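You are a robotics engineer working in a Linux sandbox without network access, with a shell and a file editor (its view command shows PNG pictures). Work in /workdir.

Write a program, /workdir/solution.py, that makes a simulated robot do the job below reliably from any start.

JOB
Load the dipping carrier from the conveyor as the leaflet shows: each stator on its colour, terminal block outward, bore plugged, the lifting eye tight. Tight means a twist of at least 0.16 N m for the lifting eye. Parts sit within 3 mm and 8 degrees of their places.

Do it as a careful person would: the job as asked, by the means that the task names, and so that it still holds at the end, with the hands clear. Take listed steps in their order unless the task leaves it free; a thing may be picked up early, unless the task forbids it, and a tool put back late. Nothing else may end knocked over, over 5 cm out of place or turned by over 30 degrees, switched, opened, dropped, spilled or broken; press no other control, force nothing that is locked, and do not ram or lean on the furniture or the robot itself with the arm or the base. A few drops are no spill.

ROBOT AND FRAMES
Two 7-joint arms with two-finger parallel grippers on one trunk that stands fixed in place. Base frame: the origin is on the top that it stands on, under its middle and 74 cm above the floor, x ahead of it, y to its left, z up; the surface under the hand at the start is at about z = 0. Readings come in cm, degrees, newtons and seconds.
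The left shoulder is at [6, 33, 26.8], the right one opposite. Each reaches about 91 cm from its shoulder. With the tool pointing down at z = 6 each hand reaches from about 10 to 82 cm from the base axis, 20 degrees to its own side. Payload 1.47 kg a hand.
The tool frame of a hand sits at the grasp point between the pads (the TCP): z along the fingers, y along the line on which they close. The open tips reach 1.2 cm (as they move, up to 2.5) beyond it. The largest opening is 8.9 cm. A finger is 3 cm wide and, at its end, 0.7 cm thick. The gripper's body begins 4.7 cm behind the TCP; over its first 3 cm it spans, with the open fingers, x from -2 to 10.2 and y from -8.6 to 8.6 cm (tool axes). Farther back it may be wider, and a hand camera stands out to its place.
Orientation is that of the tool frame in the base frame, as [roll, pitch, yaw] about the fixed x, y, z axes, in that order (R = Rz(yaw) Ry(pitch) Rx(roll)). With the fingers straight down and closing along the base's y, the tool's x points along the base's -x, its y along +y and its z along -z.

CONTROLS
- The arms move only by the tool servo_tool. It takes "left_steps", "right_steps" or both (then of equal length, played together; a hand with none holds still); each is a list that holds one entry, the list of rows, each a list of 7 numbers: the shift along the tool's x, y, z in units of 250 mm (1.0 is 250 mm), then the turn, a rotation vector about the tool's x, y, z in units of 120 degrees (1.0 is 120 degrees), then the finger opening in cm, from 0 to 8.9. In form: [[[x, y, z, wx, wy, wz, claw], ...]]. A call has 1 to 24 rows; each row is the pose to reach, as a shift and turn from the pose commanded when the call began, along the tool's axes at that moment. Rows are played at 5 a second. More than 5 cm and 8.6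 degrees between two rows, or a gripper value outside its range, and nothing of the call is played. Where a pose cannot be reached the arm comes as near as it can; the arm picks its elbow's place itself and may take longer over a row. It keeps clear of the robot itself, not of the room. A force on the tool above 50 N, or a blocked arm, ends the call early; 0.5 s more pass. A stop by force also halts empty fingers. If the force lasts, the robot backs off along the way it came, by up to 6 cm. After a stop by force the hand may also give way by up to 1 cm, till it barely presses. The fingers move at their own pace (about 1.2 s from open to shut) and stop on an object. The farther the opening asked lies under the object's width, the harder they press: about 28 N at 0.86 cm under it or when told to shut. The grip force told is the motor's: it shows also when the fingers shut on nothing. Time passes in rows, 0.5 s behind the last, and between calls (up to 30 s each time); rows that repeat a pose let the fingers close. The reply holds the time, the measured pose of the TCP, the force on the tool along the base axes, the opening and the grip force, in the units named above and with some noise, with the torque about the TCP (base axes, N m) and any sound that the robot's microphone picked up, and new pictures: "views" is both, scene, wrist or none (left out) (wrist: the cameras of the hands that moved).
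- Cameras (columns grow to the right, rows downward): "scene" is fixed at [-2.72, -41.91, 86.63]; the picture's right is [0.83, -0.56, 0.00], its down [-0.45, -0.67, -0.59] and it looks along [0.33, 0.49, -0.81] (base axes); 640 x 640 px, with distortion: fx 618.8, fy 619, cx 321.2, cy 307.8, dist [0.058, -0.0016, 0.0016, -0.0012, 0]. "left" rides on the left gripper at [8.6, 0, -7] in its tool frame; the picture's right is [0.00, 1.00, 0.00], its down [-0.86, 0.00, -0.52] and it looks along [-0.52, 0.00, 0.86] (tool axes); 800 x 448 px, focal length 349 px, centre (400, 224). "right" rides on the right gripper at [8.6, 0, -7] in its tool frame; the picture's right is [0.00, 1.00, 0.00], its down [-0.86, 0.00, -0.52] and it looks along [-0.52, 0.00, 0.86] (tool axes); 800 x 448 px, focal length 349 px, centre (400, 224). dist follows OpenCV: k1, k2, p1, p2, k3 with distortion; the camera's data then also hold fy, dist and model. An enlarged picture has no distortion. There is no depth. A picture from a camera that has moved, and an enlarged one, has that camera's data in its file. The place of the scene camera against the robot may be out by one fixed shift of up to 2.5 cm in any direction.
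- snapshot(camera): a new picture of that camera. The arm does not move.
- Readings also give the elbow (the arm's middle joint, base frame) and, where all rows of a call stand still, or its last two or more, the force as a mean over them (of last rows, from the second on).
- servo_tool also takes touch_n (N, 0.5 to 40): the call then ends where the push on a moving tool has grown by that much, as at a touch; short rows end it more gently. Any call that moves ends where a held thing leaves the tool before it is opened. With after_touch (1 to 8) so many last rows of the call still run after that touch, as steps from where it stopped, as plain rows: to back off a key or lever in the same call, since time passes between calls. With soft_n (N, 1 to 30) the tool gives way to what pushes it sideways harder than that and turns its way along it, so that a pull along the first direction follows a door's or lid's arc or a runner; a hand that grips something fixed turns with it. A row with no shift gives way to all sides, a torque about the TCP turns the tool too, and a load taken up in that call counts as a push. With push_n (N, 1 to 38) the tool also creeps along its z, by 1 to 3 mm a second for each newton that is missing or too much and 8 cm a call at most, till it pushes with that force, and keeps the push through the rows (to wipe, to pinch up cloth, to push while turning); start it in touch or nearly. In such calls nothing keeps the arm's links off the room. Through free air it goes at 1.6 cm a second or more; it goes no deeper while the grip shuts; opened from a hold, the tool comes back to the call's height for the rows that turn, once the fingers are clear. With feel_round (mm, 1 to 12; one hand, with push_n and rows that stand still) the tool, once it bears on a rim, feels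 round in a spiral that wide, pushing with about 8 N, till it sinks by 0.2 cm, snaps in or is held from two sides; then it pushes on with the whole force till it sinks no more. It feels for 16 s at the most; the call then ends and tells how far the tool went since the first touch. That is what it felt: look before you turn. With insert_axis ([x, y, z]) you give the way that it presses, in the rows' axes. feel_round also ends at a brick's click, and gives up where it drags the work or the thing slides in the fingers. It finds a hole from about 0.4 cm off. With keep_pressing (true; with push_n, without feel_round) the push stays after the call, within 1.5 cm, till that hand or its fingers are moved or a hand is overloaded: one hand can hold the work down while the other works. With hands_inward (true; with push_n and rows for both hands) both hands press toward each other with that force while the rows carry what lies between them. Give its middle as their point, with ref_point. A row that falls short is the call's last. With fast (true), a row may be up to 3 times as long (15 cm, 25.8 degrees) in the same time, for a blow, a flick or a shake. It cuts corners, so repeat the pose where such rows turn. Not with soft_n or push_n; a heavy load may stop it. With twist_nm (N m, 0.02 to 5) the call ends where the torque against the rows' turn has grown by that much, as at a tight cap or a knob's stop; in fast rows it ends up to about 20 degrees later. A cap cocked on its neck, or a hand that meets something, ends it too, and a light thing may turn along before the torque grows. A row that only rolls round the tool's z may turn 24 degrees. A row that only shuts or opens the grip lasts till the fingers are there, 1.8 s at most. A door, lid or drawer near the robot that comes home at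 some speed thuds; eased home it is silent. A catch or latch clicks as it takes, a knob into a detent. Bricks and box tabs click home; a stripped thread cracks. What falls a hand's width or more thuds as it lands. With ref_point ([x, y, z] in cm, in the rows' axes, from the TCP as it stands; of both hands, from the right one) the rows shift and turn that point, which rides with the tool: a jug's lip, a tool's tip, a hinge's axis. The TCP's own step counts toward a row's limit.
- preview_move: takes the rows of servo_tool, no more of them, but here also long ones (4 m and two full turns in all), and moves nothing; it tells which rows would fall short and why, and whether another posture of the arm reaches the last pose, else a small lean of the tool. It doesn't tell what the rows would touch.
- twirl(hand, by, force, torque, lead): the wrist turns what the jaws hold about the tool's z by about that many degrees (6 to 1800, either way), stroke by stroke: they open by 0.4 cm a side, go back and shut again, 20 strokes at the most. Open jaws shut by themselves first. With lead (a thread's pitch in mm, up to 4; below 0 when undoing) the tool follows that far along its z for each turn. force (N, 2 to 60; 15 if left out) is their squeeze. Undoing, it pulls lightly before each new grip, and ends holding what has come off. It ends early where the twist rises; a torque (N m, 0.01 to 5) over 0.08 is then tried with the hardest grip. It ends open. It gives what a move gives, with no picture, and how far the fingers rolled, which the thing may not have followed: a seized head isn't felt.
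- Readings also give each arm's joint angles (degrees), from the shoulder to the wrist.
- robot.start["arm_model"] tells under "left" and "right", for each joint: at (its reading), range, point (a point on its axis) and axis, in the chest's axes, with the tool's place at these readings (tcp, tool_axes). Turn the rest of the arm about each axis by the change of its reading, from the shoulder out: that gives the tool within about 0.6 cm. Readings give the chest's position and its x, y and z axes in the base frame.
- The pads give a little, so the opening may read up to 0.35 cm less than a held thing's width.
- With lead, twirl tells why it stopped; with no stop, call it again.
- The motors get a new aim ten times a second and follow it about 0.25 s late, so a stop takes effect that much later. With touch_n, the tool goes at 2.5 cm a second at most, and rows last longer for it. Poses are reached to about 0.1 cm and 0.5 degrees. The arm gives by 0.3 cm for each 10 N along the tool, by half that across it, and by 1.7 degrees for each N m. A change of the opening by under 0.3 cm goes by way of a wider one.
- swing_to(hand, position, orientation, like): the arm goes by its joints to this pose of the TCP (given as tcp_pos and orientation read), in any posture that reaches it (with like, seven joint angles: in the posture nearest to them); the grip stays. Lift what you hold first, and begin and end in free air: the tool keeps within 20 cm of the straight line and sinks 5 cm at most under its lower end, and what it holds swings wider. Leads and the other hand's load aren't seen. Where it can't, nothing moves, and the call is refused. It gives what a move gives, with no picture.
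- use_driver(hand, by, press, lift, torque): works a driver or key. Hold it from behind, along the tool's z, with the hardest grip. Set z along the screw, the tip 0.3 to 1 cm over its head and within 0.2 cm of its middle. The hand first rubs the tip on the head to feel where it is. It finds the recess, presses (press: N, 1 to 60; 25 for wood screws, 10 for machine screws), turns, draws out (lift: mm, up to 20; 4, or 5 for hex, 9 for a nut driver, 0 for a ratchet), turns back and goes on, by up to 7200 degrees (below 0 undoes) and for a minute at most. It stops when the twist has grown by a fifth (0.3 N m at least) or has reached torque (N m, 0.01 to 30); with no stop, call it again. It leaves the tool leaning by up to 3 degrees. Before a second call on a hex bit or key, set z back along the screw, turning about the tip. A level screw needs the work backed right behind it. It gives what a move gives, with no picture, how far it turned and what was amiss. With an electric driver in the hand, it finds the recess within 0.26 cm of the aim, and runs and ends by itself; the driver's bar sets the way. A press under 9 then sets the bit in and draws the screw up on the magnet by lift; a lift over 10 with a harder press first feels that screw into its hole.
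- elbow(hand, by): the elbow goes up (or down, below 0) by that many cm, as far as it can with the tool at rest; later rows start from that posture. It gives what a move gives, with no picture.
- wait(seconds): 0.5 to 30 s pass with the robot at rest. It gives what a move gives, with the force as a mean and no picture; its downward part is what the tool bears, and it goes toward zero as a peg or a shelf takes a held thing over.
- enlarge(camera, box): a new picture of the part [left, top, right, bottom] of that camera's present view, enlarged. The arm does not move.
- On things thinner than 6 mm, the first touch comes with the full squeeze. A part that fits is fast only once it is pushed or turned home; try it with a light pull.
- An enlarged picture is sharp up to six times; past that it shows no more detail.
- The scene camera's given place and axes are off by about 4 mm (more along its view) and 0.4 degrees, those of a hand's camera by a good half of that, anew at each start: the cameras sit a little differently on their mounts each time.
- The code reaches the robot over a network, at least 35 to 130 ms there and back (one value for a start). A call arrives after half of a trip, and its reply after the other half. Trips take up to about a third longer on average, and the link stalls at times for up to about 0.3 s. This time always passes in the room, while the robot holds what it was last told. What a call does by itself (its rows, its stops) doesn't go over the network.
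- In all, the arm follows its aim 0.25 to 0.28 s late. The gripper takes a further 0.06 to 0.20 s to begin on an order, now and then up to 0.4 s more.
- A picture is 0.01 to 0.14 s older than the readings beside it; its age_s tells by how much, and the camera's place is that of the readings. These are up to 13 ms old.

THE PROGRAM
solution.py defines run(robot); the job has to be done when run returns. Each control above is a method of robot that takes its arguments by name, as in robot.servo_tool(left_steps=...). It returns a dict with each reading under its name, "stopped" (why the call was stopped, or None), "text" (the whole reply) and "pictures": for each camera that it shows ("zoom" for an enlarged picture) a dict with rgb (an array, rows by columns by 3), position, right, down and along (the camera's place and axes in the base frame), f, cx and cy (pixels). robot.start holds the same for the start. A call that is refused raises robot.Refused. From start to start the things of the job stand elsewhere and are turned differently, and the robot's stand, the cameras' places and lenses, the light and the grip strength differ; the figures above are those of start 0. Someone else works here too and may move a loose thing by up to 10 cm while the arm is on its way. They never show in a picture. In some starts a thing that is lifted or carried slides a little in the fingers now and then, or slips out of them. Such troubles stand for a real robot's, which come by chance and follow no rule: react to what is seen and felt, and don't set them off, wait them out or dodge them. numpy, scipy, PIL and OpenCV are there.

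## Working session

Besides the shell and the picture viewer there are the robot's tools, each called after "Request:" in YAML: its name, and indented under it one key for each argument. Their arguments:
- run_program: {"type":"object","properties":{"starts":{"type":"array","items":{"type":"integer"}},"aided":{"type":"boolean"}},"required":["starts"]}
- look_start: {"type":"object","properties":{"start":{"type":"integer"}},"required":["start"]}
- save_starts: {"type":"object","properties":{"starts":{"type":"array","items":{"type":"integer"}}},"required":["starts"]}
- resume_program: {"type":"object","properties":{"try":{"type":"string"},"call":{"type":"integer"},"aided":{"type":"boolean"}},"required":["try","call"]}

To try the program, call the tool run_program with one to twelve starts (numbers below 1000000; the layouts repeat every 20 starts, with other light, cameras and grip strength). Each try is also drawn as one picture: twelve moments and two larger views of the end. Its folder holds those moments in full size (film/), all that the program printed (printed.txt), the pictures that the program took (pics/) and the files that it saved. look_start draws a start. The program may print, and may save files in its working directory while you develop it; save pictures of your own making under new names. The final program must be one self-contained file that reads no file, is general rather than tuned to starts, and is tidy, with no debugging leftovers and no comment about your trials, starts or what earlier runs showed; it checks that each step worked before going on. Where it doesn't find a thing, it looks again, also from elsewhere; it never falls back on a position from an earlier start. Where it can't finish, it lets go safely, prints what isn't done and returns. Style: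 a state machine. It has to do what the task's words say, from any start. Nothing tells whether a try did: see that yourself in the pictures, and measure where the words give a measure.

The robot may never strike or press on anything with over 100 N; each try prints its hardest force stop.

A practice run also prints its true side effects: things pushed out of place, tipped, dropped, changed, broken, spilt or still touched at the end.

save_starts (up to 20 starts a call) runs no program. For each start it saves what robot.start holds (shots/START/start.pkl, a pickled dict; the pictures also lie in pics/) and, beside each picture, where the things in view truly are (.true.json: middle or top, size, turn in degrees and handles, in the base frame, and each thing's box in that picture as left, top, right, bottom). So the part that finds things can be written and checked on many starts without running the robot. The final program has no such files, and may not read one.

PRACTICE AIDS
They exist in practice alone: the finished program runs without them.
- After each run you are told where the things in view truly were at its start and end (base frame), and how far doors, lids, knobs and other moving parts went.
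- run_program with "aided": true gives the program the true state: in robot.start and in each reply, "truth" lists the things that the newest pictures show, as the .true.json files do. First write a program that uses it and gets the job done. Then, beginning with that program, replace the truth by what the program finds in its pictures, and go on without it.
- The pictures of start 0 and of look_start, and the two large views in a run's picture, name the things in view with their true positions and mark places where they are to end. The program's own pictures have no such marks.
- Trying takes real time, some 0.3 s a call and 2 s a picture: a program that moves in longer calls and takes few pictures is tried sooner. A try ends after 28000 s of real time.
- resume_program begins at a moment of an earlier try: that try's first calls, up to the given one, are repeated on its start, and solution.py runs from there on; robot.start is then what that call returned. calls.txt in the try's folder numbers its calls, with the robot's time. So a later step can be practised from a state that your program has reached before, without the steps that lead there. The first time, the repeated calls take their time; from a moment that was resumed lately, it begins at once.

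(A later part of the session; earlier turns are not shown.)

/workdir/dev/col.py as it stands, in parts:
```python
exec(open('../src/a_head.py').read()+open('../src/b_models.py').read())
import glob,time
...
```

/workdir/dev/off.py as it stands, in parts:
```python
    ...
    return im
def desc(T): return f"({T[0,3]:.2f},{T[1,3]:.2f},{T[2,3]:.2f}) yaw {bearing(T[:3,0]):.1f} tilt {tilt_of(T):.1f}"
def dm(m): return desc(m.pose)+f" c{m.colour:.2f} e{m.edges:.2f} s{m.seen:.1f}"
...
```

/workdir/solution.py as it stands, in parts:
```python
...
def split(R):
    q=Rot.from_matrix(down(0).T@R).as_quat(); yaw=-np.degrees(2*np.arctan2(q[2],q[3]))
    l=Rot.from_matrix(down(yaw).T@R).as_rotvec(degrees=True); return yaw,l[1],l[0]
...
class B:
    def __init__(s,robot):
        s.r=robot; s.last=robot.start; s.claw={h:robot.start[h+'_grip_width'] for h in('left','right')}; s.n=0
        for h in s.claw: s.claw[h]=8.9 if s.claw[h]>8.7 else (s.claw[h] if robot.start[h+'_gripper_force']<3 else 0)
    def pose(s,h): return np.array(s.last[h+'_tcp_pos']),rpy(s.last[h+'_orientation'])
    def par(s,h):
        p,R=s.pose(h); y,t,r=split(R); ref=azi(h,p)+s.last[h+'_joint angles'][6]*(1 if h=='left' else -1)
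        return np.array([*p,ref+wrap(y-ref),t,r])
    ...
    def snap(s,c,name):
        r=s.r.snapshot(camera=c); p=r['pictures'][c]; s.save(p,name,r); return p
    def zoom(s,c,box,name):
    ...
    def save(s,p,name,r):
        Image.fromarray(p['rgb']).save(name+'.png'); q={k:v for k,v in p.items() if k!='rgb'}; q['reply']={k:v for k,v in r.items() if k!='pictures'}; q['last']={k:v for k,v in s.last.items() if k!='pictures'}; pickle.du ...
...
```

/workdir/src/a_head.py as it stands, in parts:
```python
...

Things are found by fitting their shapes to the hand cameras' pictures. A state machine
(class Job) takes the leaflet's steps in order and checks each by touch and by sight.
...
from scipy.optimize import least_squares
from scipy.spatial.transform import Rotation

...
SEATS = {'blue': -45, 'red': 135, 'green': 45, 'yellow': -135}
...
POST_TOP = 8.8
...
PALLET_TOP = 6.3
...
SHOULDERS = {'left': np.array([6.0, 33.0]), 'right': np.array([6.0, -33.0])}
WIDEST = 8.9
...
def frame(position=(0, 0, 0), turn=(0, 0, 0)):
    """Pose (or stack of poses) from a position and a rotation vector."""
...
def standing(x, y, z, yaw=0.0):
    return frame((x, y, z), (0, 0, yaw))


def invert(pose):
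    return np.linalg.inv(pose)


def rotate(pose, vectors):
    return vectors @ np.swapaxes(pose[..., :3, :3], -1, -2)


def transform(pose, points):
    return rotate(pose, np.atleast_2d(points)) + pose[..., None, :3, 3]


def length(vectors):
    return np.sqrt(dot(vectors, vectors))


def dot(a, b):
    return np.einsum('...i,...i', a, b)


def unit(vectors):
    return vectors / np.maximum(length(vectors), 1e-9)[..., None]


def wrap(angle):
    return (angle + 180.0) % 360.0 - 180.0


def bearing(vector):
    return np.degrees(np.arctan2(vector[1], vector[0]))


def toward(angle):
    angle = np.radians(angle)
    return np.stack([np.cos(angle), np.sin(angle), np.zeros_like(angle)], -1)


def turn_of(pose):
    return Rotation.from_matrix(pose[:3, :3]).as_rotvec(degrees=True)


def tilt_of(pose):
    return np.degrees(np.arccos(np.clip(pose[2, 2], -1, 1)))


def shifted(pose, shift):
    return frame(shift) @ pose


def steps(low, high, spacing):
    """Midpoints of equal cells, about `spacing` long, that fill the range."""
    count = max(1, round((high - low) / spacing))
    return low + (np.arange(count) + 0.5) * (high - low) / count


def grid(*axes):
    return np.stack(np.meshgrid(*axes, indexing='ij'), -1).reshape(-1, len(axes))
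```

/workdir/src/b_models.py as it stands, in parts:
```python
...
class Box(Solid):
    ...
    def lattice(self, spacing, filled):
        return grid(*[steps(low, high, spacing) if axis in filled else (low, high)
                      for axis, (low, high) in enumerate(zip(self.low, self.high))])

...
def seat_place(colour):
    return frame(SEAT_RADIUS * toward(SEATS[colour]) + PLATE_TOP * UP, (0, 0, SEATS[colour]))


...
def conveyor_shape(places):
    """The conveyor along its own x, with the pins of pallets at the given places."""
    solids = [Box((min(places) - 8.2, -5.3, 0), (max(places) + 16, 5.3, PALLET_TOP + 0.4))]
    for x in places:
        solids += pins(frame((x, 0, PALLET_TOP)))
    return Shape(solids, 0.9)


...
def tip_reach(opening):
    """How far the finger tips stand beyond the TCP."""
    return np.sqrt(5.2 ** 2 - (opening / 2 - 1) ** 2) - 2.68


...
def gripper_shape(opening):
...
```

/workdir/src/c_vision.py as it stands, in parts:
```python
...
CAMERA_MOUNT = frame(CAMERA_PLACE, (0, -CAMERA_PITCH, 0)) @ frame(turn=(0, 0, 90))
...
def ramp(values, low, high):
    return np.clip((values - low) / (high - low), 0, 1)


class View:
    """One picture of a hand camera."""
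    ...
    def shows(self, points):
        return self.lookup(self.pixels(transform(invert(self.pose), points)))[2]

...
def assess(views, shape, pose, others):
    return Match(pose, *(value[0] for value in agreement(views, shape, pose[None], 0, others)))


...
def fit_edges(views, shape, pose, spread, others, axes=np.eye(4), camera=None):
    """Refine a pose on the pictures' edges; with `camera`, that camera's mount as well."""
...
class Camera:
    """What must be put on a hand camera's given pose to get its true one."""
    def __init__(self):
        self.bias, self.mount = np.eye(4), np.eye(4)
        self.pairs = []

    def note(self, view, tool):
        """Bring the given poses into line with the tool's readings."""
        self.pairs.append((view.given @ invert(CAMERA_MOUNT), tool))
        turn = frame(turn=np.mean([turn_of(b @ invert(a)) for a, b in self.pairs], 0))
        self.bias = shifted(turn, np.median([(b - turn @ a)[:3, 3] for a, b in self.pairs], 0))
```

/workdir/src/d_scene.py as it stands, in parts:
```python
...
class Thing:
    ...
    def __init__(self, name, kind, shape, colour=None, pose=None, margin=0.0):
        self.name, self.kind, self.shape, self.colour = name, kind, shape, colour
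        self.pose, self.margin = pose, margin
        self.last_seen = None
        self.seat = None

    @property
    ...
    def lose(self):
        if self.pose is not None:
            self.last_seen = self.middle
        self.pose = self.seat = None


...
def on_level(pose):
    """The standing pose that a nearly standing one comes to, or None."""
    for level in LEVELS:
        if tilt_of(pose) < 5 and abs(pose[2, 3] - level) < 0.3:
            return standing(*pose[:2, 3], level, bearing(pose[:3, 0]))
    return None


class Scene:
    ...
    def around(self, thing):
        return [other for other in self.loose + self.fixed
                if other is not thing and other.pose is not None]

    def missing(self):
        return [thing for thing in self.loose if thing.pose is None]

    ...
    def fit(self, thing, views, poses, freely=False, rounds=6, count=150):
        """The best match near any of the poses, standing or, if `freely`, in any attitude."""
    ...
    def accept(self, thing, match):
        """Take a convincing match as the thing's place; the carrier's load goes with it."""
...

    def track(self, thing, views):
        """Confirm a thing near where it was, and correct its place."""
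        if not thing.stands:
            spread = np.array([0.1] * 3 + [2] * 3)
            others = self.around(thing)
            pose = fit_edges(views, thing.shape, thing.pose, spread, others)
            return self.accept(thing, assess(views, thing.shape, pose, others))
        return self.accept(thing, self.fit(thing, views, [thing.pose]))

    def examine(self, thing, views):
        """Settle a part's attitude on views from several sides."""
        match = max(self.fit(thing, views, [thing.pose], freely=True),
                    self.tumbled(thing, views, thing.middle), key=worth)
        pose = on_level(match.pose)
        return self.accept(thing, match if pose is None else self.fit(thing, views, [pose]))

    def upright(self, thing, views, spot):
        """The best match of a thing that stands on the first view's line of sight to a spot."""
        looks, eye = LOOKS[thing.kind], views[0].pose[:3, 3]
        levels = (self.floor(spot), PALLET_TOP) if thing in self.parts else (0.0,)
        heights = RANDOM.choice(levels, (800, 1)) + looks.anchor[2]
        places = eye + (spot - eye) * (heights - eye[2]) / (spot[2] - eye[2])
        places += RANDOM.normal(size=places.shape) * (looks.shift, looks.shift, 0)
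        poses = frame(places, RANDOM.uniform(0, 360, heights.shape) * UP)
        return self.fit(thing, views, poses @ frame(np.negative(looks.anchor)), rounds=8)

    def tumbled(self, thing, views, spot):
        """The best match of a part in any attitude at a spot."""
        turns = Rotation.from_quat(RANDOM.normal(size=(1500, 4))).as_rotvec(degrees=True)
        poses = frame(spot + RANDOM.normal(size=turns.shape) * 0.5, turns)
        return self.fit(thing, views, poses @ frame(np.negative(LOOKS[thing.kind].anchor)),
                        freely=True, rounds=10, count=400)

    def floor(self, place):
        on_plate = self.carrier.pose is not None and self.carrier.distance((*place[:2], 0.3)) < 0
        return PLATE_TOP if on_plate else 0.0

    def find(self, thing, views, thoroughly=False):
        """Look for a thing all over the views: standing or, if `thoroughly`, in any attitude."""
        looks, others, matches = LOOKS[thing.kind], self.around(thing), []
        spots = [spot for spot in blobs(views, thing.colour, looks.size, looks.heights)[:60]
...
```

```bash
cd /workdir && sed -n '/^def run/,$p' runs/007_start8/solution.py; cut -c1-260 runs/007_start8/printed.txt | grep -v "^\[{" | head -40; sed -n '/^def run/,$p' runs/008_start8/solution.py; cut -c1-200 runs/008_start8/printed.txt | head -40; grep -h "fall short" runs/006_start0/printed.txt | cut -c1-420 | head -12
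```

```text
def run(robot):
    b=B(robot); L='left'; R='right'; b.truth=robot.start['truth']; T0=b.truth
    C=np.array(b.find('carrier')[0]['centre'][:2])
    b.move(L,[30,45,33])
    t=[t for t in T0 if 'eye' in t['name']][0]; P=np.array(t['centre'][:2]); y0=min((t['yaw'],t['yaw']+180),key=lambda f:abs(wrap(f-azi(R,P))))
    b.move(R,[*P,30],y0,claw=4); b.fine(R,[*P,10],y0); b.snap(R,'e_pre')
    b.fine(R,[*P,4.3],y0,step=1.5); b.grip(R,0); b.st(R,'grip'); b.snap(R,'e_grip')
    b.move(R,[*P,16],y0,step=2,hold=3); b.st(R,'up')
    y=azi(R,C)+90
    b.move(R,[*C,16],y,step=2); b.fine(R,[*C,14.8],y); b.snap(R,'e_over'); b.zoom(R,[300,170,500,330],'e_z'); print(b.find('eye'))
    b.move(R,[*C,13],y,step=.2,touch_n=5); b.st(R,'down'); b.snap(R,'e_on'); print(b.find('eye'))
    for k in range(14):
        rows=[[0,0,0,0,0,i*12/120,0] for i in range(1,16)]
        b.last=robot.servo_tool(right_steps=[rows],push_n=5,twist_nm=.25); b.st(R,f'turn{k}')
        if b.last['stopped']: break
        b.grip(R,5.6)
        b.last=robot.servo_tool(right_steps=[[[0,0,0,0,0,-i*20/120,5.6] for i in range(1,10)]]); 
        if k%2==0: b.snap(R,f'e{k}'); print([(t['centre'],t['yaw'],t['tilt']) for t in b.find('eye')+b.find('carrier')])
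        b.grip(R,0)
    b.last=robot.wait(seconds=1); b.st(R,'hold'); b.snap(R,'e_end'); print(b.find('eye')+b.find('carrier'))
grip t 17.1 [ 35.7  -30.14   4.28   1.1    0.     0.1 ] F [0.03, -0.04, -0.01] M [0.01, -0.01, -0.04] w 0.92 27.8 []
up t 19.7 [ 35.68  -29.97   16.07    1.099   0.2    -0.4  ] F [-0.2, -0.28, -1.0] M [0.01, 0.01, -0.02] w 0.88 27.4 []
STOP stopped in row 7 (right hand): the force on the tool changed by as much as was asked; the commanded pose now lies on the row's line, as far along as the tool got
short right [np.float64(33.0), np.float64(0.0), 13] [ 33.     0.03  13.98 140.8   -0.2   -0.  ] [50.8, -1.2, 0.0, 133.9, -0.3, 47.3, -89.7]
down t 28.8 [ 33.     0.03  13.98 140.8   -0.2   -0.  ] F [-1.0, 0.4, -1.0] M [0.02, 0.0, 0.03] w 0.88 28.6 ["stopped in row 7 (right hand): the force on the tool changed by as much as was asked; the commanded pose now lies on the row's line, as far along as t
turn0 t 32.7 [ 33.04  -0.02  13.57 -39.4    0.1    0.1 ] F [-1.1, -2.1, 2.7] M [0.0, 0.04, 0.02] w 0.93 27.7 []
[([33.0, 0.0, 12.0], -40.0, 0), ([33.0, 0.0, 5.0], -90.0, 0)]
turn1 t 43.4 [ 32.98   0.02  13.32 -39.1    0.2    0.1 ] F [-1.8, -1.8, 4.1] M [-0.03, 0.02, 0.02] w 0.94 28.1 []
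turn2 t 53.7 [ 32.96   0.04  13.07 -39.1    0.1    0.2 ] F [-0.4, 1.6, 4.0] M [-0.01, -0.02, 0.01] w 0.93 28.1 []
[([33.0, 0.0, 11.9], -39.0, 0), ([33.0, 0.0, 5.0], -90.0, 0)]
turn3 t 64.4 [ 32.99   0.01  13.01 -39.     0.1    0.2 ] F [-1.2, -1.6, 5.4] M [-0.03, 0.15, 0.03] w 0.96 27.9 []
turn4 t 74.9 [ 33.02  -0.02  12.94 -38.9    0.2    0.2 ] F [0.3, -1.3, 6.1] M [-0.11, 0.1, 0.05] w 0.93 28.0 []
[([33.0, 0.0, 11.8], -39.0, 0), ([33.0, 0.0, 5.0], -90.0, 0)]
turn5 t 85.5 [ 33.07   -0.05   12.58  -39.299   0.4     0.3  ] F [1.2, -1.4, 4.0] M [-0.04, 0.0, 0.01] w 2.59 28.1 []
turn6 t 95.7 [ 33.07   -0.06   12.23  -39.499   0.3     0.2  ] F [1.3, -3.3, 4.8] M [-0.1, 0.0, 0.01] w 2.63 28.4 []
[([33.0, 0.0, 11.6], -39.0, 0), ([33.0, 0.0, 5.0], -90.0, 0)]
turn7 t 106.2 [ 33.04   -0.04   11.97  -38.899   0.4     0.4  ] F [1.0, -2.6, 4.2] M [-0.05, -0.01, 0.09] w 2.61 27.9 []
turn8 t 114.1 [ 32.98   0.01  11.71 115.9   -0.    -0.2 ] F [0.1, -0.3, -1.0] M [-0.01, 0.01, -0.16] w 2.6 27.6 ['stopped in row 3 (right hand): the torque grew by the amount asked; the commanded pose is now the measured one']
hold t 115.6 [ 32.98   0.01  11.71 116.1    0.1   -0.1 ] F [-0.12, 0.02, -0.3] M [-0.04, 0.03, -0.12] w 2.6 27.8 []
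def run(robot):
    b=B(robot); R='right'; C=np.array([33,0.]); y=140.8
    for k in range(7):
        rows=[[0,0,0,0,0,i*12/120,0] for i in range(1,16)]
        b.last=robot.servo_tool(right_steps=[rows],twist_nm=.2,**({'push_n':4} if k==0 else {})); b.st(R,f'turn{k}')
        if b.last['stopped']: break
        b.grip(R,5.6)
        b.move(R,[*C,13.5-.06*k],y)
        b.grip(R,0)
    b.snap(R,'e'); print(b.find('eye'))
    for k in range(40):
        a=20 if k<6 else 5
        b.last=robot.servo_tool(right_steps=[[[0,0,0,0,0,a/120,0]]*3]); b.st(R,f'step{k}')
        if abs(b.last['right_moment'][2])>1.2: break
    b.snap(R,'e_end'); print(b.find('eye')+b.find('carrier'))
turn0 t 32.5 [ 33.05  -0.03  13.56 -39.3    0.2   -0.1 ] F [0.0, -1.7, 0.5] M [-0.06, -0.02, 0.05] w 0.9 27.5 []
turn1 t 46.1 [ 33.03  -0.04  13.57 -39.3    0.1    0.1 ] F [3.3, -0.8, -0.5] M [-0.05, 0.0, 0.03] w 0.87 27.7 []
turn2 t 60.4 [ 33.01  -0.03  13.41 -39.1   -0.     0.2 ] F [1.0, 2.5, -3.4] M [0.0, -0.03, -0.05] w 0.9 28.5 []
turn3 t 74.2 [ 32.99  -0.01  13.3  -39.3   -0.2   -0.  ] F [-0.7, 3.7, 0.9] M [0.03, -0.01, 0.05] w 0.93 27.8 []
turn4 t 88.4 [ 32.95   0.02  13.18 -39.6   -0.     0.1 ] F [1.8, 3.4, -3.1] M [-0.02, -0.14, -0.03] w 0.88 27.5 []
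turn5 t 103.8 [ 32.96   0.01  13.17 -39.5    0.1    0.  ] F [1.6, 1.9, -2.3] M [0.02, -0.03, -0.03] w 0.92 28.0 []
turn6 t 118.0 [ 32.98  -0.01  13.12 -39.2   -0.     0.1 ] F [4.0, 2.6, -1.1] M [0.02, -0.03, 0.02] w 0.92 28.4 []
[{'name': 'lifting eye', 'centre': [33.0, 0.0, 11.6], 'size': [4.3, 2.6, 5.5], 'yaw': -39.0, 'tilt': 0, 'foot_top_z': [8.9, 14.4]}]
step0 t 129.8 [ 33.01   -0.05   13.13  120.501   0.4     0.3  ] F [-0.31, -0.34, 0.01] M [-0.05, -0.01, 0.0] w 0.87 28.3 []
step1 t 130.9 [ 33.     -0.05   13.12  100.901   0.4     0.3  ] F [0.03, -0.03, 0.37] M [-0.04, -0.03, -0.01] w 0.87 27.7 []
step2 t 132.1 [32.99 -0.05 13.12 80.9   0.2   0.2 ] F [0.06, -0.09, -0.06] M [0.01, -0.04, -0.04] w 0.87 28.2 []
step3 t 133.3 [32.99 -0.04 13.11 60.5  -0.    0.2 ] F [-0.5, -0.18, 0.32] M [0.16, -0.06, -0.01] w 0.87 27.6 []
step4 t 134.5 [32.99 -0.04 13.1  40.5  -0.1   0.2 ] F [0.16, -2.18, 0.52] M [0.0, -0.03, 0.03] w 0.87 28.1 []
step5 t 135.6 [32.99 -0.05 13.09 20.5  -0.1   0.3 ] F [0.09, -0.28, 0.05] M [-0.01, 0.01, -0.03] w 0.87 27.5 []
step6 t 136.8 [32.99 -0.05 13.09 15.8  -0.    0.3 ] F [0.11, -0.08, 0.24] M [-0.04, 0.0, 0.04] w 0.87 28.5 []
step7 t 138.0 [32.99 -0.04 13.09 10.8  -0.1   0.2 ] F [1.23, -1.39, -0.11] M [0.02, 0.0, 0.02] w 0.87 28.4 []
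step8 t 139.9 [32.99 -0.05 13.09  5.8  -0.1   0.2 ] F [0.85, 0.33, -0.27] M [0.03, -0.01, 0.03] w 0.87 28.1 []
step9 t 141.9 [32.99 -0.05 13.09  0.9  -0.1   0.2 ] F [0.74, 0.71, -0.28] M [0.0, 0.0, -0.01] w 0.87 27.9 []
step10 t 143.1 [32.99 -0.05 13.09 -4.1  -0.1   0.2 ] F [1.17, 1.17, -2.87] M [0.05, -0.04, 0.01] w 0.87 28.0 []
step11 t 144.3 [32.99 -0.05 13.09 -9.3  -0.2   0.2 ] F [1.19, 1.13, -3.21] M [0.06, 0.0, 0.02] w 0.87 28.1 []
step12 t 145.5 [ 32.99  -0.05  13.09 -14.    -0.2    0.2 ] F [0.91, 1.01, -3.58] M [0.04, -0.03, 0.06] w 0.87 28.2 []
step13 t 146.6 [ 33.    -0.04  13.09 -19.2   -0.3   -0.  ] F [1.0, 1.19, -3.42] M [-0.04, 0.01, 0.04] w 0.87 28.2 []
step14 t 147.8 [ 32.99  -0.06  13.09 -24.4   -0.2    0.2 ] F [2.76, 3.66, -5.16] M [0.0, 0.01, 0.04] w 0.87 28.0 []
step15 t 149.0 [ 32.98   -0.06   13.09  -29.401  -0.3     0.2  ] F [3.1, 1.52, -4.73] M [0.03, -0.03, 0.05] w 0.87 27.5 []
step16 t 150.1 [ 32.99  -0.06  13.09 -34.5   -0.4    0.  ] F [0.59, 0.61, -3.31] M [0.02, -0.05, -0.02] w 0.87 27.6 []
step17 t 151.3 [ 32.99  -0.06  13.09 -39.    -0.4    0.  ] F [1.09, 0.89, -3.41] M [0.01, -0.01, 0.01] w 0.87 28.4 []
step18 t 152.5 [ 32.99  -0.06  13.09 -44.1   -0.4   -0.  ] F [1.47, 0.62, -3.56] M [-0.02, 0.03, 0.06] w 0.87 28.3 []
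step19 t 153.7 [ 32.98  -0.06  13.09 -49.1   -0.4   -0.  ] F [1.19, 0.52, -3.85] M [0.04, -0.05, 0.12] w 0.9 27.9 []
step20 t 154.8 [ 32.98  -0.06  13.09 -53.6   -0.4    0.  ] F [1.13, 0.74, -3.22] M [0.02, 0.0, 0.19] w 0.9 27.7 []
step21 t 156.0 [ 32.98  -0.06  13.09 -58.7   -0.4   -0.  ] F [1.15, 0.56, -3.42] M [0.05, -0.02, 0.33] w 0.9 27.8 []
step22 t 157.2 [ 32.98  -0.06  13.09 -63.8   -0.4   -0.  ] F [1.12, 0.31, -3.6] M [0.02, -0.01, 0.29] w 0.9 28.3 []
step23 t 158.4 [ 32.91   -0.08   13.08  -68.099  -0.4    -0.2  ] F [-1.33, -0.85, -2.81] M [0.02, -0.01, 0.51] w 0.9 27.7 []
step24 t 159.5 [ 33.03   0.    13.11 -73.2   -0.2   -0.1 ] F [-0.14, 0.59, -3.53] M [0.0, -0.08, 0.55] w 0.9 28.4 []
step25 t 160.7 [ 33.02   0.05  13.13 -78.1   -0.1    0.  ] F [0.34, -0.44, -1.26] M [-0.05, -0.04, 0.59] w 0.9 27.9 []
step26 t 161.9 [ 33.02   0.13  13.17 -83.2   -0.    -0.3 ] F [-0.01, 0.13, -0.6] M [0.01, -0.02, 0.66] w 0.98 27.7 []
step27 t 163.1 [ 33.01  -0.01  13.19 -88.     0.1   -0.1 ] F [0.17, 0.08, -0.57] M [0.03, 0.0, 0.72] w 0.98 27.8 []
step28 t 165.0 [ 32.99   0.06  13.21 -93.     0.2   -0.1 ] F [-0.65, -0.65, -0.18] M [-0.05, 0.07, 0.73] w 0.98 27.6 []
step29 t 166.9 [ 32.99   0.01  13.22 -97.6   -0.1   -0.1 ] F [-0.55, -0.32, 0.49] M [-0.01, -0.08, 0.84] w 1.15 27.7 []
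step30 t 168.1 [  32.99    0.07   13.22 -102.6     0.     -0.1 ] F [-0.48, -0.66, 2.45] M [-0.03, -0.07, 1.03] w 1.44 27.9 []
step31 t 169.3 [  32.99    0.15   13.21 -107.4    -0.      0.  ] F [-0.39, -0.18, 2.97] M [-0.03, 0.02, 1.04] w 1.71 27.7 []
right [9.3, -21.1, 5] 75 3 {'stopped': None, 'text': "right hand would fall short: row 3 (row 3: the arm would meet the robot's body; short by 9.2 cm and 0.0 degrees; another posture of the arm reaches the last pose)", 'right hand would fall short': "row 3 (row 3: the arm would meet the robot's body; short by 9.2 cm and 0.0 degrees; another posture of the arm reaches the last pose)"}
right [13, -24, 8] 52 4 {'stopped': None, 'text': "right hand would fall short: row 4 (row 4: the arm would meet the robot's body; short by 13.4 cm and 0.0 degrees; no clear posture reaches the last pose from here; it does with the tool turned by [-15.0, -2.0, 0.0] degrees about the base axes)", 'right hand would fall short': "row 4 (row 4: the arm would meet the robot's body; short by 13.4 cm and 0.0 degrees; no cle
right [3.4, -20.3, 8] 100 3 {'stopped': None, 'text': "right hand would fall short: row 2, 3 (row 2: the arm would meet the robot's body; short by 10.8 cm and 22.0 degrees; another posture of the arm reaches the last pose)", 'right hand would fall short': "row 2, 3 (row 2: the arm would meet the robot's body; short by 10.8 cm and 22.0 degrees; another posture of the arm reaches the last pose)"}
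left [7.9, -24.5, 8] 90 5 {'stopped': None, 'text': 'left hand would fall short: row 4, 5 (row 4: the arm would meet the other arm; short by 7.4 cm and 187.0 degrees; no clear posture reaches the last pose from here; it does with the tool turned by [-21.0, 21.0, 0.0] degrees about the base axes)', 'left hand would fall short': 'row 4, 5 (row 4: the arm would meet the other arm; short by 7.4 cm and 187.0 degrees; no c
left [9.3, -21.1, 5] 49 4 {'stopped': None, 'text': 'left hand would fall short: row 4 (row 4: the arm would meet the other arm; short by 13.4 cm and 1.0 degrees; another posture of the arm reaches the last pose)', 'left hand would fall short': 'row 4 (row 4: the arm would meet the other arm; short by 13.4 cm and 1.0 degrees; another posture of the arm reaches the last pose)'}
left [3.4, -20.3, 8] 45 4 {'stopped': None, 'text': 'left hand would fall short: row 3, 4 (row 3: the arm would meet the other arm; short by 0.6 cm and 2.0 degrees; another posture of the arm reaches the last pose)', 'left hand would fall short': 'row 3, 4 (row 3: the arm would meet the other arm; short by 0.6 cm and 2.0 degrees; another posture of the arm reaches the last pose)'}
left [5.9, -21.4, 8] 45 4 {'stopped': None, 'text': "left hand would fall short: row 3, 4 (row 3: the arm would meet the robot's body; short by 1.7 cm and 5.0 degrees; another posture of the arm reaches the last pose)", 'left hand would fall short': "row 3, 4 (row 3: the arm would meet the robot's body; short by 1.7 cm and 5.0 degrees; another posture of the arm reaches the last pose)"}
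```

```bash
cd /workdir && cat > src/e_hand.py <<'EOF'
# ---------------------------------------------------------------- the hands

DOWN = frame(turn=(180, 0, 0))
WRIST_LIMIT = 160
HIGH = 33.0


class Trouble(Exception):
    """A step has gone wrong."""


class Dropped(Trouble):
    """The held part has left the fingers."""


def tool_pose(position, yaw, tilt=0.0):
    """Fingers down and the camera toward `yaw`; a positive tilt raises the camera's side."""
    return frame(position, yaw * UP) @ DOWN @ frame(turn=(0, tilt, 0))


def yaw_of(tool):
    return bearing([tool[..., 0, 0] - tool[..., 1, 1], tool[..., 1, 0] + tool[..., 0, 1]])


def viewpoint(point, distance, yaw, tilt):
    """The tool's pose from which its camera sees a point just clear of the fingers."""
    sight = transform(CAMERA_MOUNT, distance * unit(np.array([0, -0.15, 1])))[0]
    return tool_pose(point, yaw, tilt) @ frame(-sight)


def backed(tool, distance):
    return tool @ frame(-distance * UP)


def raised(pose, height):
    return shifted(pose, max(0.0, height - pose[2, 3]) * UP)


def line(corners, stride, turn=8.0):
    """Poses along the corners, at most `stride` cm and `turn` degrees apart."""
    poses = []
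    for start, end in zip(corners, corners[1:]):
        change = invert(start) @ end
        count = 1 + int(max(length(change[:3, 3]) / stride, length(turn_of(change)) / turn))
        share = np.arange(1, count + 1)[:, None] / count
        poses += list(start @ frame(share * change[:3, 3], share * turn_of(change)))
    return poses


class Hand:
    """An arm with its gripper and camera. `aim` is the pose that it was last commanded to."""

    def __init__(self, robot, side, scene):
        self.robot, self.side, self.scene = robot, side, scene
        self.readings = robot.start
        self.shoulder = SHOULDERS[side]
        self.outward = np.sign(self.shoulder[1])
        self.camera = Camera()
        self.aim, self.opening = self.tool, WIDEST
        self.held = self.hold = None

    def read(self, name):
        return np.array(self.readings[f'{self.side}_{name}'])

    @property
    def tool(self):
        turn = Rotation.from_euler('xyz', self.read('orientation'), degrees=True)
        return frame(self.read('tcp_pos'), turn.as_rotvec(degrees=True))

    @property
    def width(self):
        return float(self.read('grip_width'))

    @property
    def wrist(self):
        """The present wrist angle, on the same side of a half turn as the last joint."""
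        joint = self.outward * self.read('joint angles')[6]
        return joint + wrap(self.wrist_at(self.aim) - joint)

    def wrist_at(self, tool):
        return wrap(yaw_of(tool) - self.azimuth(tool[..., :3, 3]))

    def azimuth(self, points):
        return bearing((points[..., :2] - self.shoulder).T)

    def radius(self, points):
        return length(points[..., :2] - self.shoulder)

    def strain(self, tools):
        """How awkward poses are for the arm: 0 is easy, above 3 hardly possible."""
        radius = self.radius(backed(tools, 25)[..., :3, 3])
        wrist = abs(self.wrist_at(tools)) / WRIST_LIMIT
        return (wrist ** 2 + 10 * (wrist > 1) + (tilt_of(tools @ DOWN) / 45) ** 2
                + 4 * ramp(radius, 20, 11) ** 2 + 4 * ramp(radius, 58, 72))

    def look(self):
        picture = self.robot.snapshot(camera=self.side)['pictures'][self.side]
        view = View(picture, self.camera, self.width)
        self.camera.note(view, self.tool)
        return view

    # Moving

    def rows(self, poses):
        rows, turn = [], np.zeros(3)
        for change in invert(self.aim) @ np.array(poses):
            short = turn_of(change)
            long = short - 360 * unit(short)
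            turn = short if length(short - turn) <= length(long - turn) else long
            rows.append([*change[:3, 3] / 25, *turn / 120, self.opening])
        return {f'{self.side}_steps': [np.array(rows).tolist()]}

    def reaches(self, poses):
        try:
            return 'fall short' not in self.robot.preview_move(**self.rows(poses))['text']
        except self.robot.Refused:
            return False

    def play(self, poses, **options):
        """Go through the poses. True if a touch or a twist, as asked for, has ended that."""
        for batch in np.array_split(poses, 1 + (len(poses) - 1) // 22):
            start = self.aim
            self.readings = self.robot.servo_tool(**self.rows(batch), **options)
            stopped = self.readings['stopped'] or ''
            error = invert(batch[-1]) @ self.tool
            self.aim = self.tool
            if self.held and ('left the tool' in stopped or self.width < self.opening + 0.35):
                raise Dropped(f'the {self.held.name} has left the fingers')
            if "row's line" in stopped:
                way = unit((batch[-1] - start)[:3, 3])
                self.aim = shifted(start, way * dot(way, (self.tool - start)[:3, 3]))
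            if 'asked' in stopped:
                return True
            if stopped or length(error[:3, 3]) > 1.2 or length(turn_of(error)) > 3:
                raise Trouble(stopped or f'the {self.side} arm has fallen short')
            if 'push_n' not in options:
                self.aim = batch[-1] @ frame(0.12 * error[:3, 3], 0.12 * turn_of(error))
        return False

    def move(self, end, stride=1.5):
        self.play(line([self.aim, end], stride) + [end] * 2)

    def feel(self, end, force, stride=0.5):
        """Move straight to a pose, or until the push has grown by `force`; True at a touch."""
        return self.play(line([self.aim, end], stride), touch_n=force)

    def roll(self, angle, pace=8.0, **options):
        """Turn about the tool's z; a positive angle is clockwise from above."""
        turns = np.linspace(0, angle, 2 + int(abs(angle) / pace))[1:, None] * UP
        return self.play(self.aim @ frame(turn=turns), **options)

    def grip(self, opening):
        self.opening = float(np.clip(opening, 0, WIDEST))
        self.play([self.aim] * 3)

    def release(self, opening):
        if self.held:
            self.held.pose = self.tool @ self.hold
        self.held = None
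        self.grip(opening)

    def twist(self):
        """The torque against a clockwise turn, as the median of several readings."""
        return np.median([self.robot.wait(seconds=0.5)[f'{self.side}_moment'][2]
                          for _ in range(5)])

    # Finding a way

    def gap(self, tool, cloud):
        """How far the gripper and what it holds keep from the cloud at a pose."""
        gap = gripper_shape(round(max(self.width, self.opening), 1)).gap(tool, cloud)
        return min(gap, self.held.shape.gap(tool @ self.hold, cloud)) if self.held else gap

    def sweep(self, start, end):
        """Corners of a way that keeps off the arm's column and within the wrist's range."""
        ends = []
        for tool, wrist in ((start, self.wrist), (end, self.wrist_at(end))):
            place = tool[:3, 3]
            lean = frame(turn=-self.azimuth(place) * UP) @ tool @ DOWN @ frame(turn=-wrist * UP)
            ends.append([*place, *turn_of(lean), wrist, min(self.radius(place), 24)])
        change = np.subtract(*ends)
        count = 2 + int(max(length(change[:3]) / 7, abs(change[6]) / 24))
        corners = []
        for values in np.linspace(*ends, min(count, 18)):
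            place, lean, (wrist, least) = np.split(values, [3, 6])
            azimuth = self.azimuth(place)
            place = place + toward(azimuth) * max(0, least - self.radius(place))
            corners.append(frame(place, azimuth * UP) @ frame(turn=lean) @ tool_pose(0, wrist))
        return corners

    def route(self, end, onward=()):
        """The lowest clear way to a pose, if the arm can take it and go `onward`; else None."""
        cloud, ways = self.scene.cloud(self.held), []
        wanted = min(1.0, self.gap(end, cloud) - 0.1)
        if wanted < 0:
            return None
        for height in np.arange(min(self.aim[2, 3], end[2, 3]), HIGH + 8, 1.5):
            way = self.sweep(raised(self.aim, height), raised(end, height))
            ways.append((min(self.gap(tool, cloud) for tool in way[:1] + line(way, 2.0)), way))
            if ways[-1][0] >= wanted:
                break
        gap, way = max(ways, key=lambda option: round(option[0], 1))
        return [*way, end] if gap >= 0 and self.reaches([*way, end, *onward]) else None

    def follow(self, way):
        self.play(line([self.aim, *way], 2.5 if self.held else 4.0) + way[-1:] * 2)

    def travel(self, end, onward=()):
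        way = self.route(end, onward)
        if way:
            self.follow(way)
        return bool(way)

    def rise(self, height):
        """Straight up, or as far as the arm gets."""
        for lower in (0, 3, 6, 9):
            end = raised(self.aim, height - lower)
            if self.reaches([end]):
                self.move(end, 3.0)
                return

    def station(self, x, y, yaw, tilt=25.0):
        """A pose high above the table, given for the left hand and mirrored for the right."""
        return tool_pose((x, y * self.outward, HIGH), yaw * self.outward, tilt)

    def park(self):
        end = self.station(26, 54, 45, 10)
        if length((end - self.aim)[:3, 3]) > 1:
            self.opening = WIDEST
            if not self.travel(end):
                raise Trouble(f'the {self.side} arm finds no way out')

    def look_around(self, point, distance):
        """Views of a point from up to three sides."""
        self.opening = WIDEST
        views = []
        for wrist in np.array([115, 0, -115]) * (1 if self.wrist > 0 else -1):
            for farther, share in grid((0, 6, 14), (1, 0.5)):
                yaw = self.azimuth(point) + share * wrist
                if self.travel(viewpoint(point, distance + farther, yaw, farther - 8)):
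                    views.append(self.look())
                    break
        return views
EOF
cat > src/f_plan.py <<'EOF'
# ---------------------------------------------------------------- choosing grasps and places

# Where the pads may close on a part: its width there, the height on its axis, how far the tips
# may go past that point, and the tool's bearings about the axis (None: any). Each kind's first
# grip is the one that it is mounted with.
Grip = namedtuple('Grip', 'width height depth spins')
GRIPS = {'stator': [Grip(5.4, 3.1, 1.35, None)],
         'plug': [Grip(1.6, 6.3, 0.9, None), Grip(2.9, 3.3, 1.0, None)],
         'eye': [Grip(0.9, 3.36, 1.5, (0, 180)), Grip(4.3, 3.36, 1.0, (90, 270)),
                 Grip(2.6, 0.6, 0.8, None)]}

# What a grasp is good for, best first: to mount the part, to stand it on the table for a new
# grasp, or only to lay it there.
MOUNT, STAND, LAY = range(3)
APPROACH = 6.0
Grasp = namedtuple('Grasp', 'cost purpose relative width opening')


def resting_tilt(pitch, purpose):
    """The tool's tilt at which a part, gripped at a pitch to its axis, stands or lies."""
    return pitch - 90 * np.sign(pitch) * (purpose == LAY)


def table_gap(tools, opening):
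    corners = np.vstack([box.lattice(1, []) for box in gripper_shape(opening).solids])
    return transform(tools, corners)[..., 2].min(-1)


def grasp_options(hand, part, goal, purpose):
    """Grasps that keep off the table and suit the purpose, the easiest first."""
    options = []
    for rank, grip in enumerate(GRIPS[part.kind][:1 if purpose == MOUNT else None]):
        spins = grip.spins or bearing(part.pose[2, :2]) + np.arange(0, 360, 15)
        pitches, sides, depths = np.arange(-180, 180, 10), (-1.1, 0, 1.1), (grip.depth, 0.4)
        if purpose == MOUNT and part.kind == 'plug':
            pitches, depths = np.arange(-30, 31, 10), (grip.depth, 0.65)
        elif purpose == MOUNT:
            spins, pitches, sides, depths = (0, 180), (0,), (0,), depths[:1]
        spin, pitch, side, depth = grid(spins, pitches, sides, depths).T
        pads = frame(np.column_stack([side, 0 * side, depth - tip_reach(grip.width)]))
        relative = (frame(grip.height * UP, spin[:, None] * UP) @ DOWN
                    @ frame(turn=pitch[:, None] * toward(90)) @ pads)
        tools = part.pose @ relative
        tilt = resting_tilt(pitch, purpose)
        height = min(part.shape.size) / 2 if purpose == LAY else grip.height
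        resting = frame(height * UP) @ DOWN @ frame(turn=tilt[:, None] * toward(90)) @ pads
        cost = (hand.strain(tools) + (tilt / 45) ** 2 + 2 * abs(tools[:, 2, 1])
                + 0.2 * (rank + abs(side)) + 0.7 * (grip.depth - depth))
        if purpose == MOUNT and part.kind == 'stator':
            cost += hand.strain(goal @ relative)
        usable = ((cost < 8) & (table_gap(tools, grip.width) > 0.1)
                  & (abs(tilt) <= 60) & (table_gap(resting, grip.width) > 0.2))
        options += [Grasp(c, purpose, r, grip.width, None)
                    for c, r in zip(cost[usable], relative[usable])]
    return sorted(options, key=lambda grasp: grasp.cost)


def clear_grasps(part, options, cloud):
    """Those options that the fingers can get to, with the opening for it, the best first."""
    own = np.insert(transform(part.pose, part.shape.points), 3, 0, 1)
    grasps = []
    for grasp in options[:900]:
        tool = part.pose @ grasp.relative
        shut = gripper_shape(round(grasp.width + 0.4, 1))
        if shut.gap(tool, cloud) < 0.1 or shut.gap(tool, own) < 0.1:
            continue
        for spare in (1.9, 0.8):
            opening = round(grasp.width + spare, 1)
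            gap = min(gripper_shape(opening).gap(backed(tool, distance), cloud)
                      for distance in np.linspace(0, APPROACH, 4))
            if gap > 0.1:
                cost = grasp.cost + ramp(gap, 1.0, 0) + 0.5 * (spare < 1)
                grasps.append(grasp._replace(cost=cost, opening=opening))
        if len(grasps) > 200:
            break
    return sorted(grasps, key=lambda grasp: grasp.cost)


def plan_grasp(hand, part, goal, purposes):
    """The best grasp that the arm can reach and the way to its approach, or None."""
    cloud = hand.scene.cloud(part)
    for purpose in purposes:
        refused = []
        for grasp in clear_grasps(part, grasp_options(hand, part, goal, purpose), cloud):
            tool = part.pose @ grasp.relative
            if len(refused) > 20 or any(length(turn_of(other @ tool)) < 8 for other in refused):
                continue
            hand.opening = grasp.opening
            way = hand.route(backed(tool, APPROACH), [tool, shifted(tool, 7 * UP)])
            if way:
                return grasp, way
            refused.append(invert(tool))
    return None


def free_places(hand):
    """Places on the table with room around them and in the hand's easy reach, the best first."""
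    scene = hand.scene
    places = scene.carrier.pose[:3, 3] + grid(steps(-20, 26, 3), steps(-48, 48, 3), [0])
    places = places[abs(hand.radius(places) - 37) < 12]
    room = KDTree(scene.cloud(hand.held)[:, :2]).query(places[:, :2])[0]
    cost = (0.1 * length(places - hand.aim[:3, 3]) + 0.1 * abs(hand.radius(places) - 38)
            - np.minimum(room, 13))
    return places[room > 5][np.argsort(cost[room > 5])]


def resting_tools(hand, purpose):
    """Tool poses at which the held part stands or lies on a free place, the best first."""
    axis = hand.hold[:3, 2]
    tilt = resting_tilt(bearing([-axis[2], axis[0]]), purpose)
    for place in free_places(hand)[:12:3]:
        azimuth = hand.azimuth(place)
        tools = np.array([tool_pose(place, azimuth + wrist, tilt) for wrist in steps(-150, 150, 27)])
        lowest = transform(tools[0] @ hand.hold, hand.held.shape.points)[:, 2].min()
        cost = hand.strain(tools) + abs(hand.wrist_at(tools) - hand.wrist) / 200
        if purpose == LAY:
            cost += 2 * dot((tools @ hand.hold)[:, :3, 2], toward(azimuth))
        yield from shifted(tools, -lowest * UP)[np.argsort(cost)]


def mounting_tools(hand, goal):
    """Tool poses at which the held part is at its goal, the best first."""
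    tools = (goal @ invert(hand.hold))[None]
    if hand.held.kind == 'plug':
        spins = bearing(goal[:3, 0]) - yaw_of(tools[0]) + np.array([0, 180])
    elif hand.held.kind == 'eye':
        wrist = hand.wrist_at(tools[0])
        spins = np.array([np.clip(wrist % 180, 30, 150), 90]) - wrist
    else:
        return tools
    tools = goal @ frame(turn=spins[:, None] * UP) @ invert(hand.hold)
    return tools if hand.held.kind == 'eye' else tools[np.argsort(hand.strain(tools))]
EOF
cat > src/g_job.py <<'EOF'
# ---------------------------------------------------------------- the job

# Stations (x, y, yaw, tilt) from which the table is looked over, for the left hand.
OVERVIEWS = [(30, 50, 10, 22), (38, 28, 0, 22), (22, 15, -25, 15), (30, 6, -50, 25)]
OUTSKIRTS = [(48, 30, 0, 25), (46, 54, 20, 25), (14, 60, 80, 15), (14, 8, -80, 10)]

# Heights of a part's foot above its goal: where it is carried to, and where it starts to go in.
HOVER = {'stator': 10.4, 'plug': 10.4, 'eye': 2.3}
ENTRY = {'stator': 2.4, 'plug': 6.6, 'eye': 1.5}
# The heights at which the foot may come to rest when it has gone in.
HOME = {'stator': (-0.6, 0.6), 'plug': (-0.8, 1.5), 'eye': (0.2, 1.4)}

THREAD_PITCH = 0.125
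THREAD_START = 108
TIGHT = 0.28
MOST_TRIES = 10
MOST_TROUBLES = 25

Step = namedtuple('Step', 'kind colour')
STEPS = [Step(kind, colour) for kind in ('stator', 'plug') for colour in SEATS]
EYE_STEP = Step('eye', None)


class Job:
    """The state machine. Each state is a method that returns the next state."""

    def __init__(self, robot):
        self.robot, self.scene = robot, Scene()
        self.hands = [Hand(robot, side, self.scene) for side in ('right', 'left')]
        self.hand = self.hands[0]
        self.step = self.part = self.grasp = self.first_hold = None
        self.tries, self.troubles = Counter(), 0

    def run(self):
        state = self.survey
        while state:
            try:
                state = state()
            except (Trouble, self.robot.Refused) as trouble:
                print(f'{state.__name__}: {trouble}')
                self.troubles += 1
                if isinstance(trouble, Dropped):
                    self.note_drop()
                state = self.recover if self.troubles < MOST_TROUBLES else self.finish

    # States

    def survey(self):
        """Look over the table with each hand, true its camera on the carrier, find the rest."""
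        scene, views = self.scene, []
        for hand in self.hands:
            hand.rise(HIGH)
        for hand in self.hands:
            self.use(hand)
            own = self.overview(OVERVIEWS)
            if scene.carrier.pose is None and not scene.find(scene.carrier, own):
                own += self.overview(OUTSKIRTS)
                if not scene.find(scene.carrier, own):
                    self.hands.reverse()
                    raise Trouble('the carrier is not in sight')
            centre = scene.carrier.pose[:3, 3]
            for wrist in (-115, 115):
                tool = viewpoint(centre, 39, hand.azimuth(centre) + wrist, 10)
                if hand.travel(raised(tool, HIGH - 2)):
                    own.append(hand.look())
            scene.calibrate(hand.camera, own)
            views += own
        for thing in scene.missing():
            scene.find(thing, views)
        return self.choose

    def choose(self):
        """Take the leaflet's first open step and a part for it."""
        scene = self.scene
        if scene.missing():
            return self.search
        scene.place_conveyor()
        self.note_seats()
        steps_left = self.open_steps()
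        if not steps_left:
            return self.inspect
        self.step = steps_left[0]
        spare = [part for part in self.parts_for(self.step) if not part.seat]
        if self.part not in spare:
            self.part = min(spare, key=lambda part: length(part.middle - scene.carrier.middle))
        if self.step.kind == 'plug':
            self.step = max((step for step in steps_left if step.kind == 'plug'),
                            key=lambda step: length(self.goal(step)[:3, 3] - self.part.middle))
        return self.approach if self.may_try(self.part) else self.finish

    def search(self):
        """Look for a missing thing: where it was last, then from ever more places."""
        thing, views = self.scene.missing()[0], []
        if not self.may_try(('search', thing)):
            return self.finish
        place = self.scene.carrier.middle if thing.last_seen is None else thing.last_seen
        for hand in self.hands_near(place):
            self.use(hand)
            for stations in (None, OVERVIEWS, OUTSKIRTS):
                views += (self.overview(stations) if stations
                          else hand.look_around(place * (1, 1, 0) + 3 * UP, 34))
                if self.scene.find(thing, views, thoroughly=True) and self.examine(thing):
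                    return self.choose
                self.use(hand)
        print(f'The {thing.name} is nowhere in sight.')
        self.tries['search', thing] += MOST_TRIES // 2
        return self.choose

    def approach(self):
        """Bring a hand over the part and see that it is still there."""
        part = self.part
        for hand in self.hands_near(part.middle):
            self.use(hand)
            plan = plan_grasp(hand, part, self.goal(self.step), (MOUNT, STAND, LAY))
            if plan:
                break
        else:
            part.lose()
            raise Trouble(f'no hand can get at the {part.name}')
        self.grasp, way = plan
        hand.follow(way)
        view, before = hand.look(), part.pose
        if not self.scene.track(part, [view]):
            part.lose()
        self.scene.review(view)
        if self.scene.missing() or apart(before, part.pose, 0.6, 8):
            return self.choose
        return self.pick

    def pick(self):
        """Close the fingers on the part and lift it."""
        hand, part, grasp = self.hand, self.part, self.grasp
        tool = part.pose @ grasp.relative
        hand.move(backed(tool, APPROACH - 1))
        if hand.feel(tool, 5) and apart(hand.tool, tool, 0.35, 3):
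            part.lose()
            raise Trouble(f'the fingers have met something on their way to the {part.name}')
        hand.grip(grasp.width - 1.4)
        if abs(hand.width - grasp.width) > 0.4:
            part.lose()
            raise Trouble(f'the fingers have closed to {hand.width} cm, not on the {part.name}')
        error = invert(hand.tool) @ tool
        hand.held = part
        hand.hold = (frame(error[:3, 3] * (1, 0, 1), turn_of(error) * (0, 1, 0))
                     @ invert(grasp.relative))
        self.first_hold = self.see_hold(hand.look())
        if hand.feel(shifted(hand.aim, 2.5 * UP), 12):
            hand.feel(tool, 12)
            hand.release(grasp.opening)
            part.lose()
            raise Trouble(f'the {part.name} is stuck')
        return self.carry if grasp.purpose == MOUNT else self.set_aside

    def carry(self):
        """Take the part to a safe height over its goal."""
        hand = self.hand
        for tool in mounting_tools(hand, self.goal(self.step)):
            if hand.travel(shifted(tool, HOVER[self.part.kind] * UP), [tool]):
                return self.insert
        return self.set_aside

    def set_aside(self):
        """Put the held part on a free place, to take it anew."""
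        hand, part = self.hand, self.part
        cloud = self.scene.cloud(part)
        fingers = gripper_shape(self.grasp.opening)
        for tool in resting_tools(hand, self.grasp.purpose):
            if fingers.gap(tool, cloud) > 0.15 and hand.travel(shifted(tool, 1.5 * UP), [tool]):
                break
        else:
            raise Trouble(f'there is no place to put the {part.name} down')
        hand.feel(shifted(tool, -1.0 * UP), 4, 0.3)
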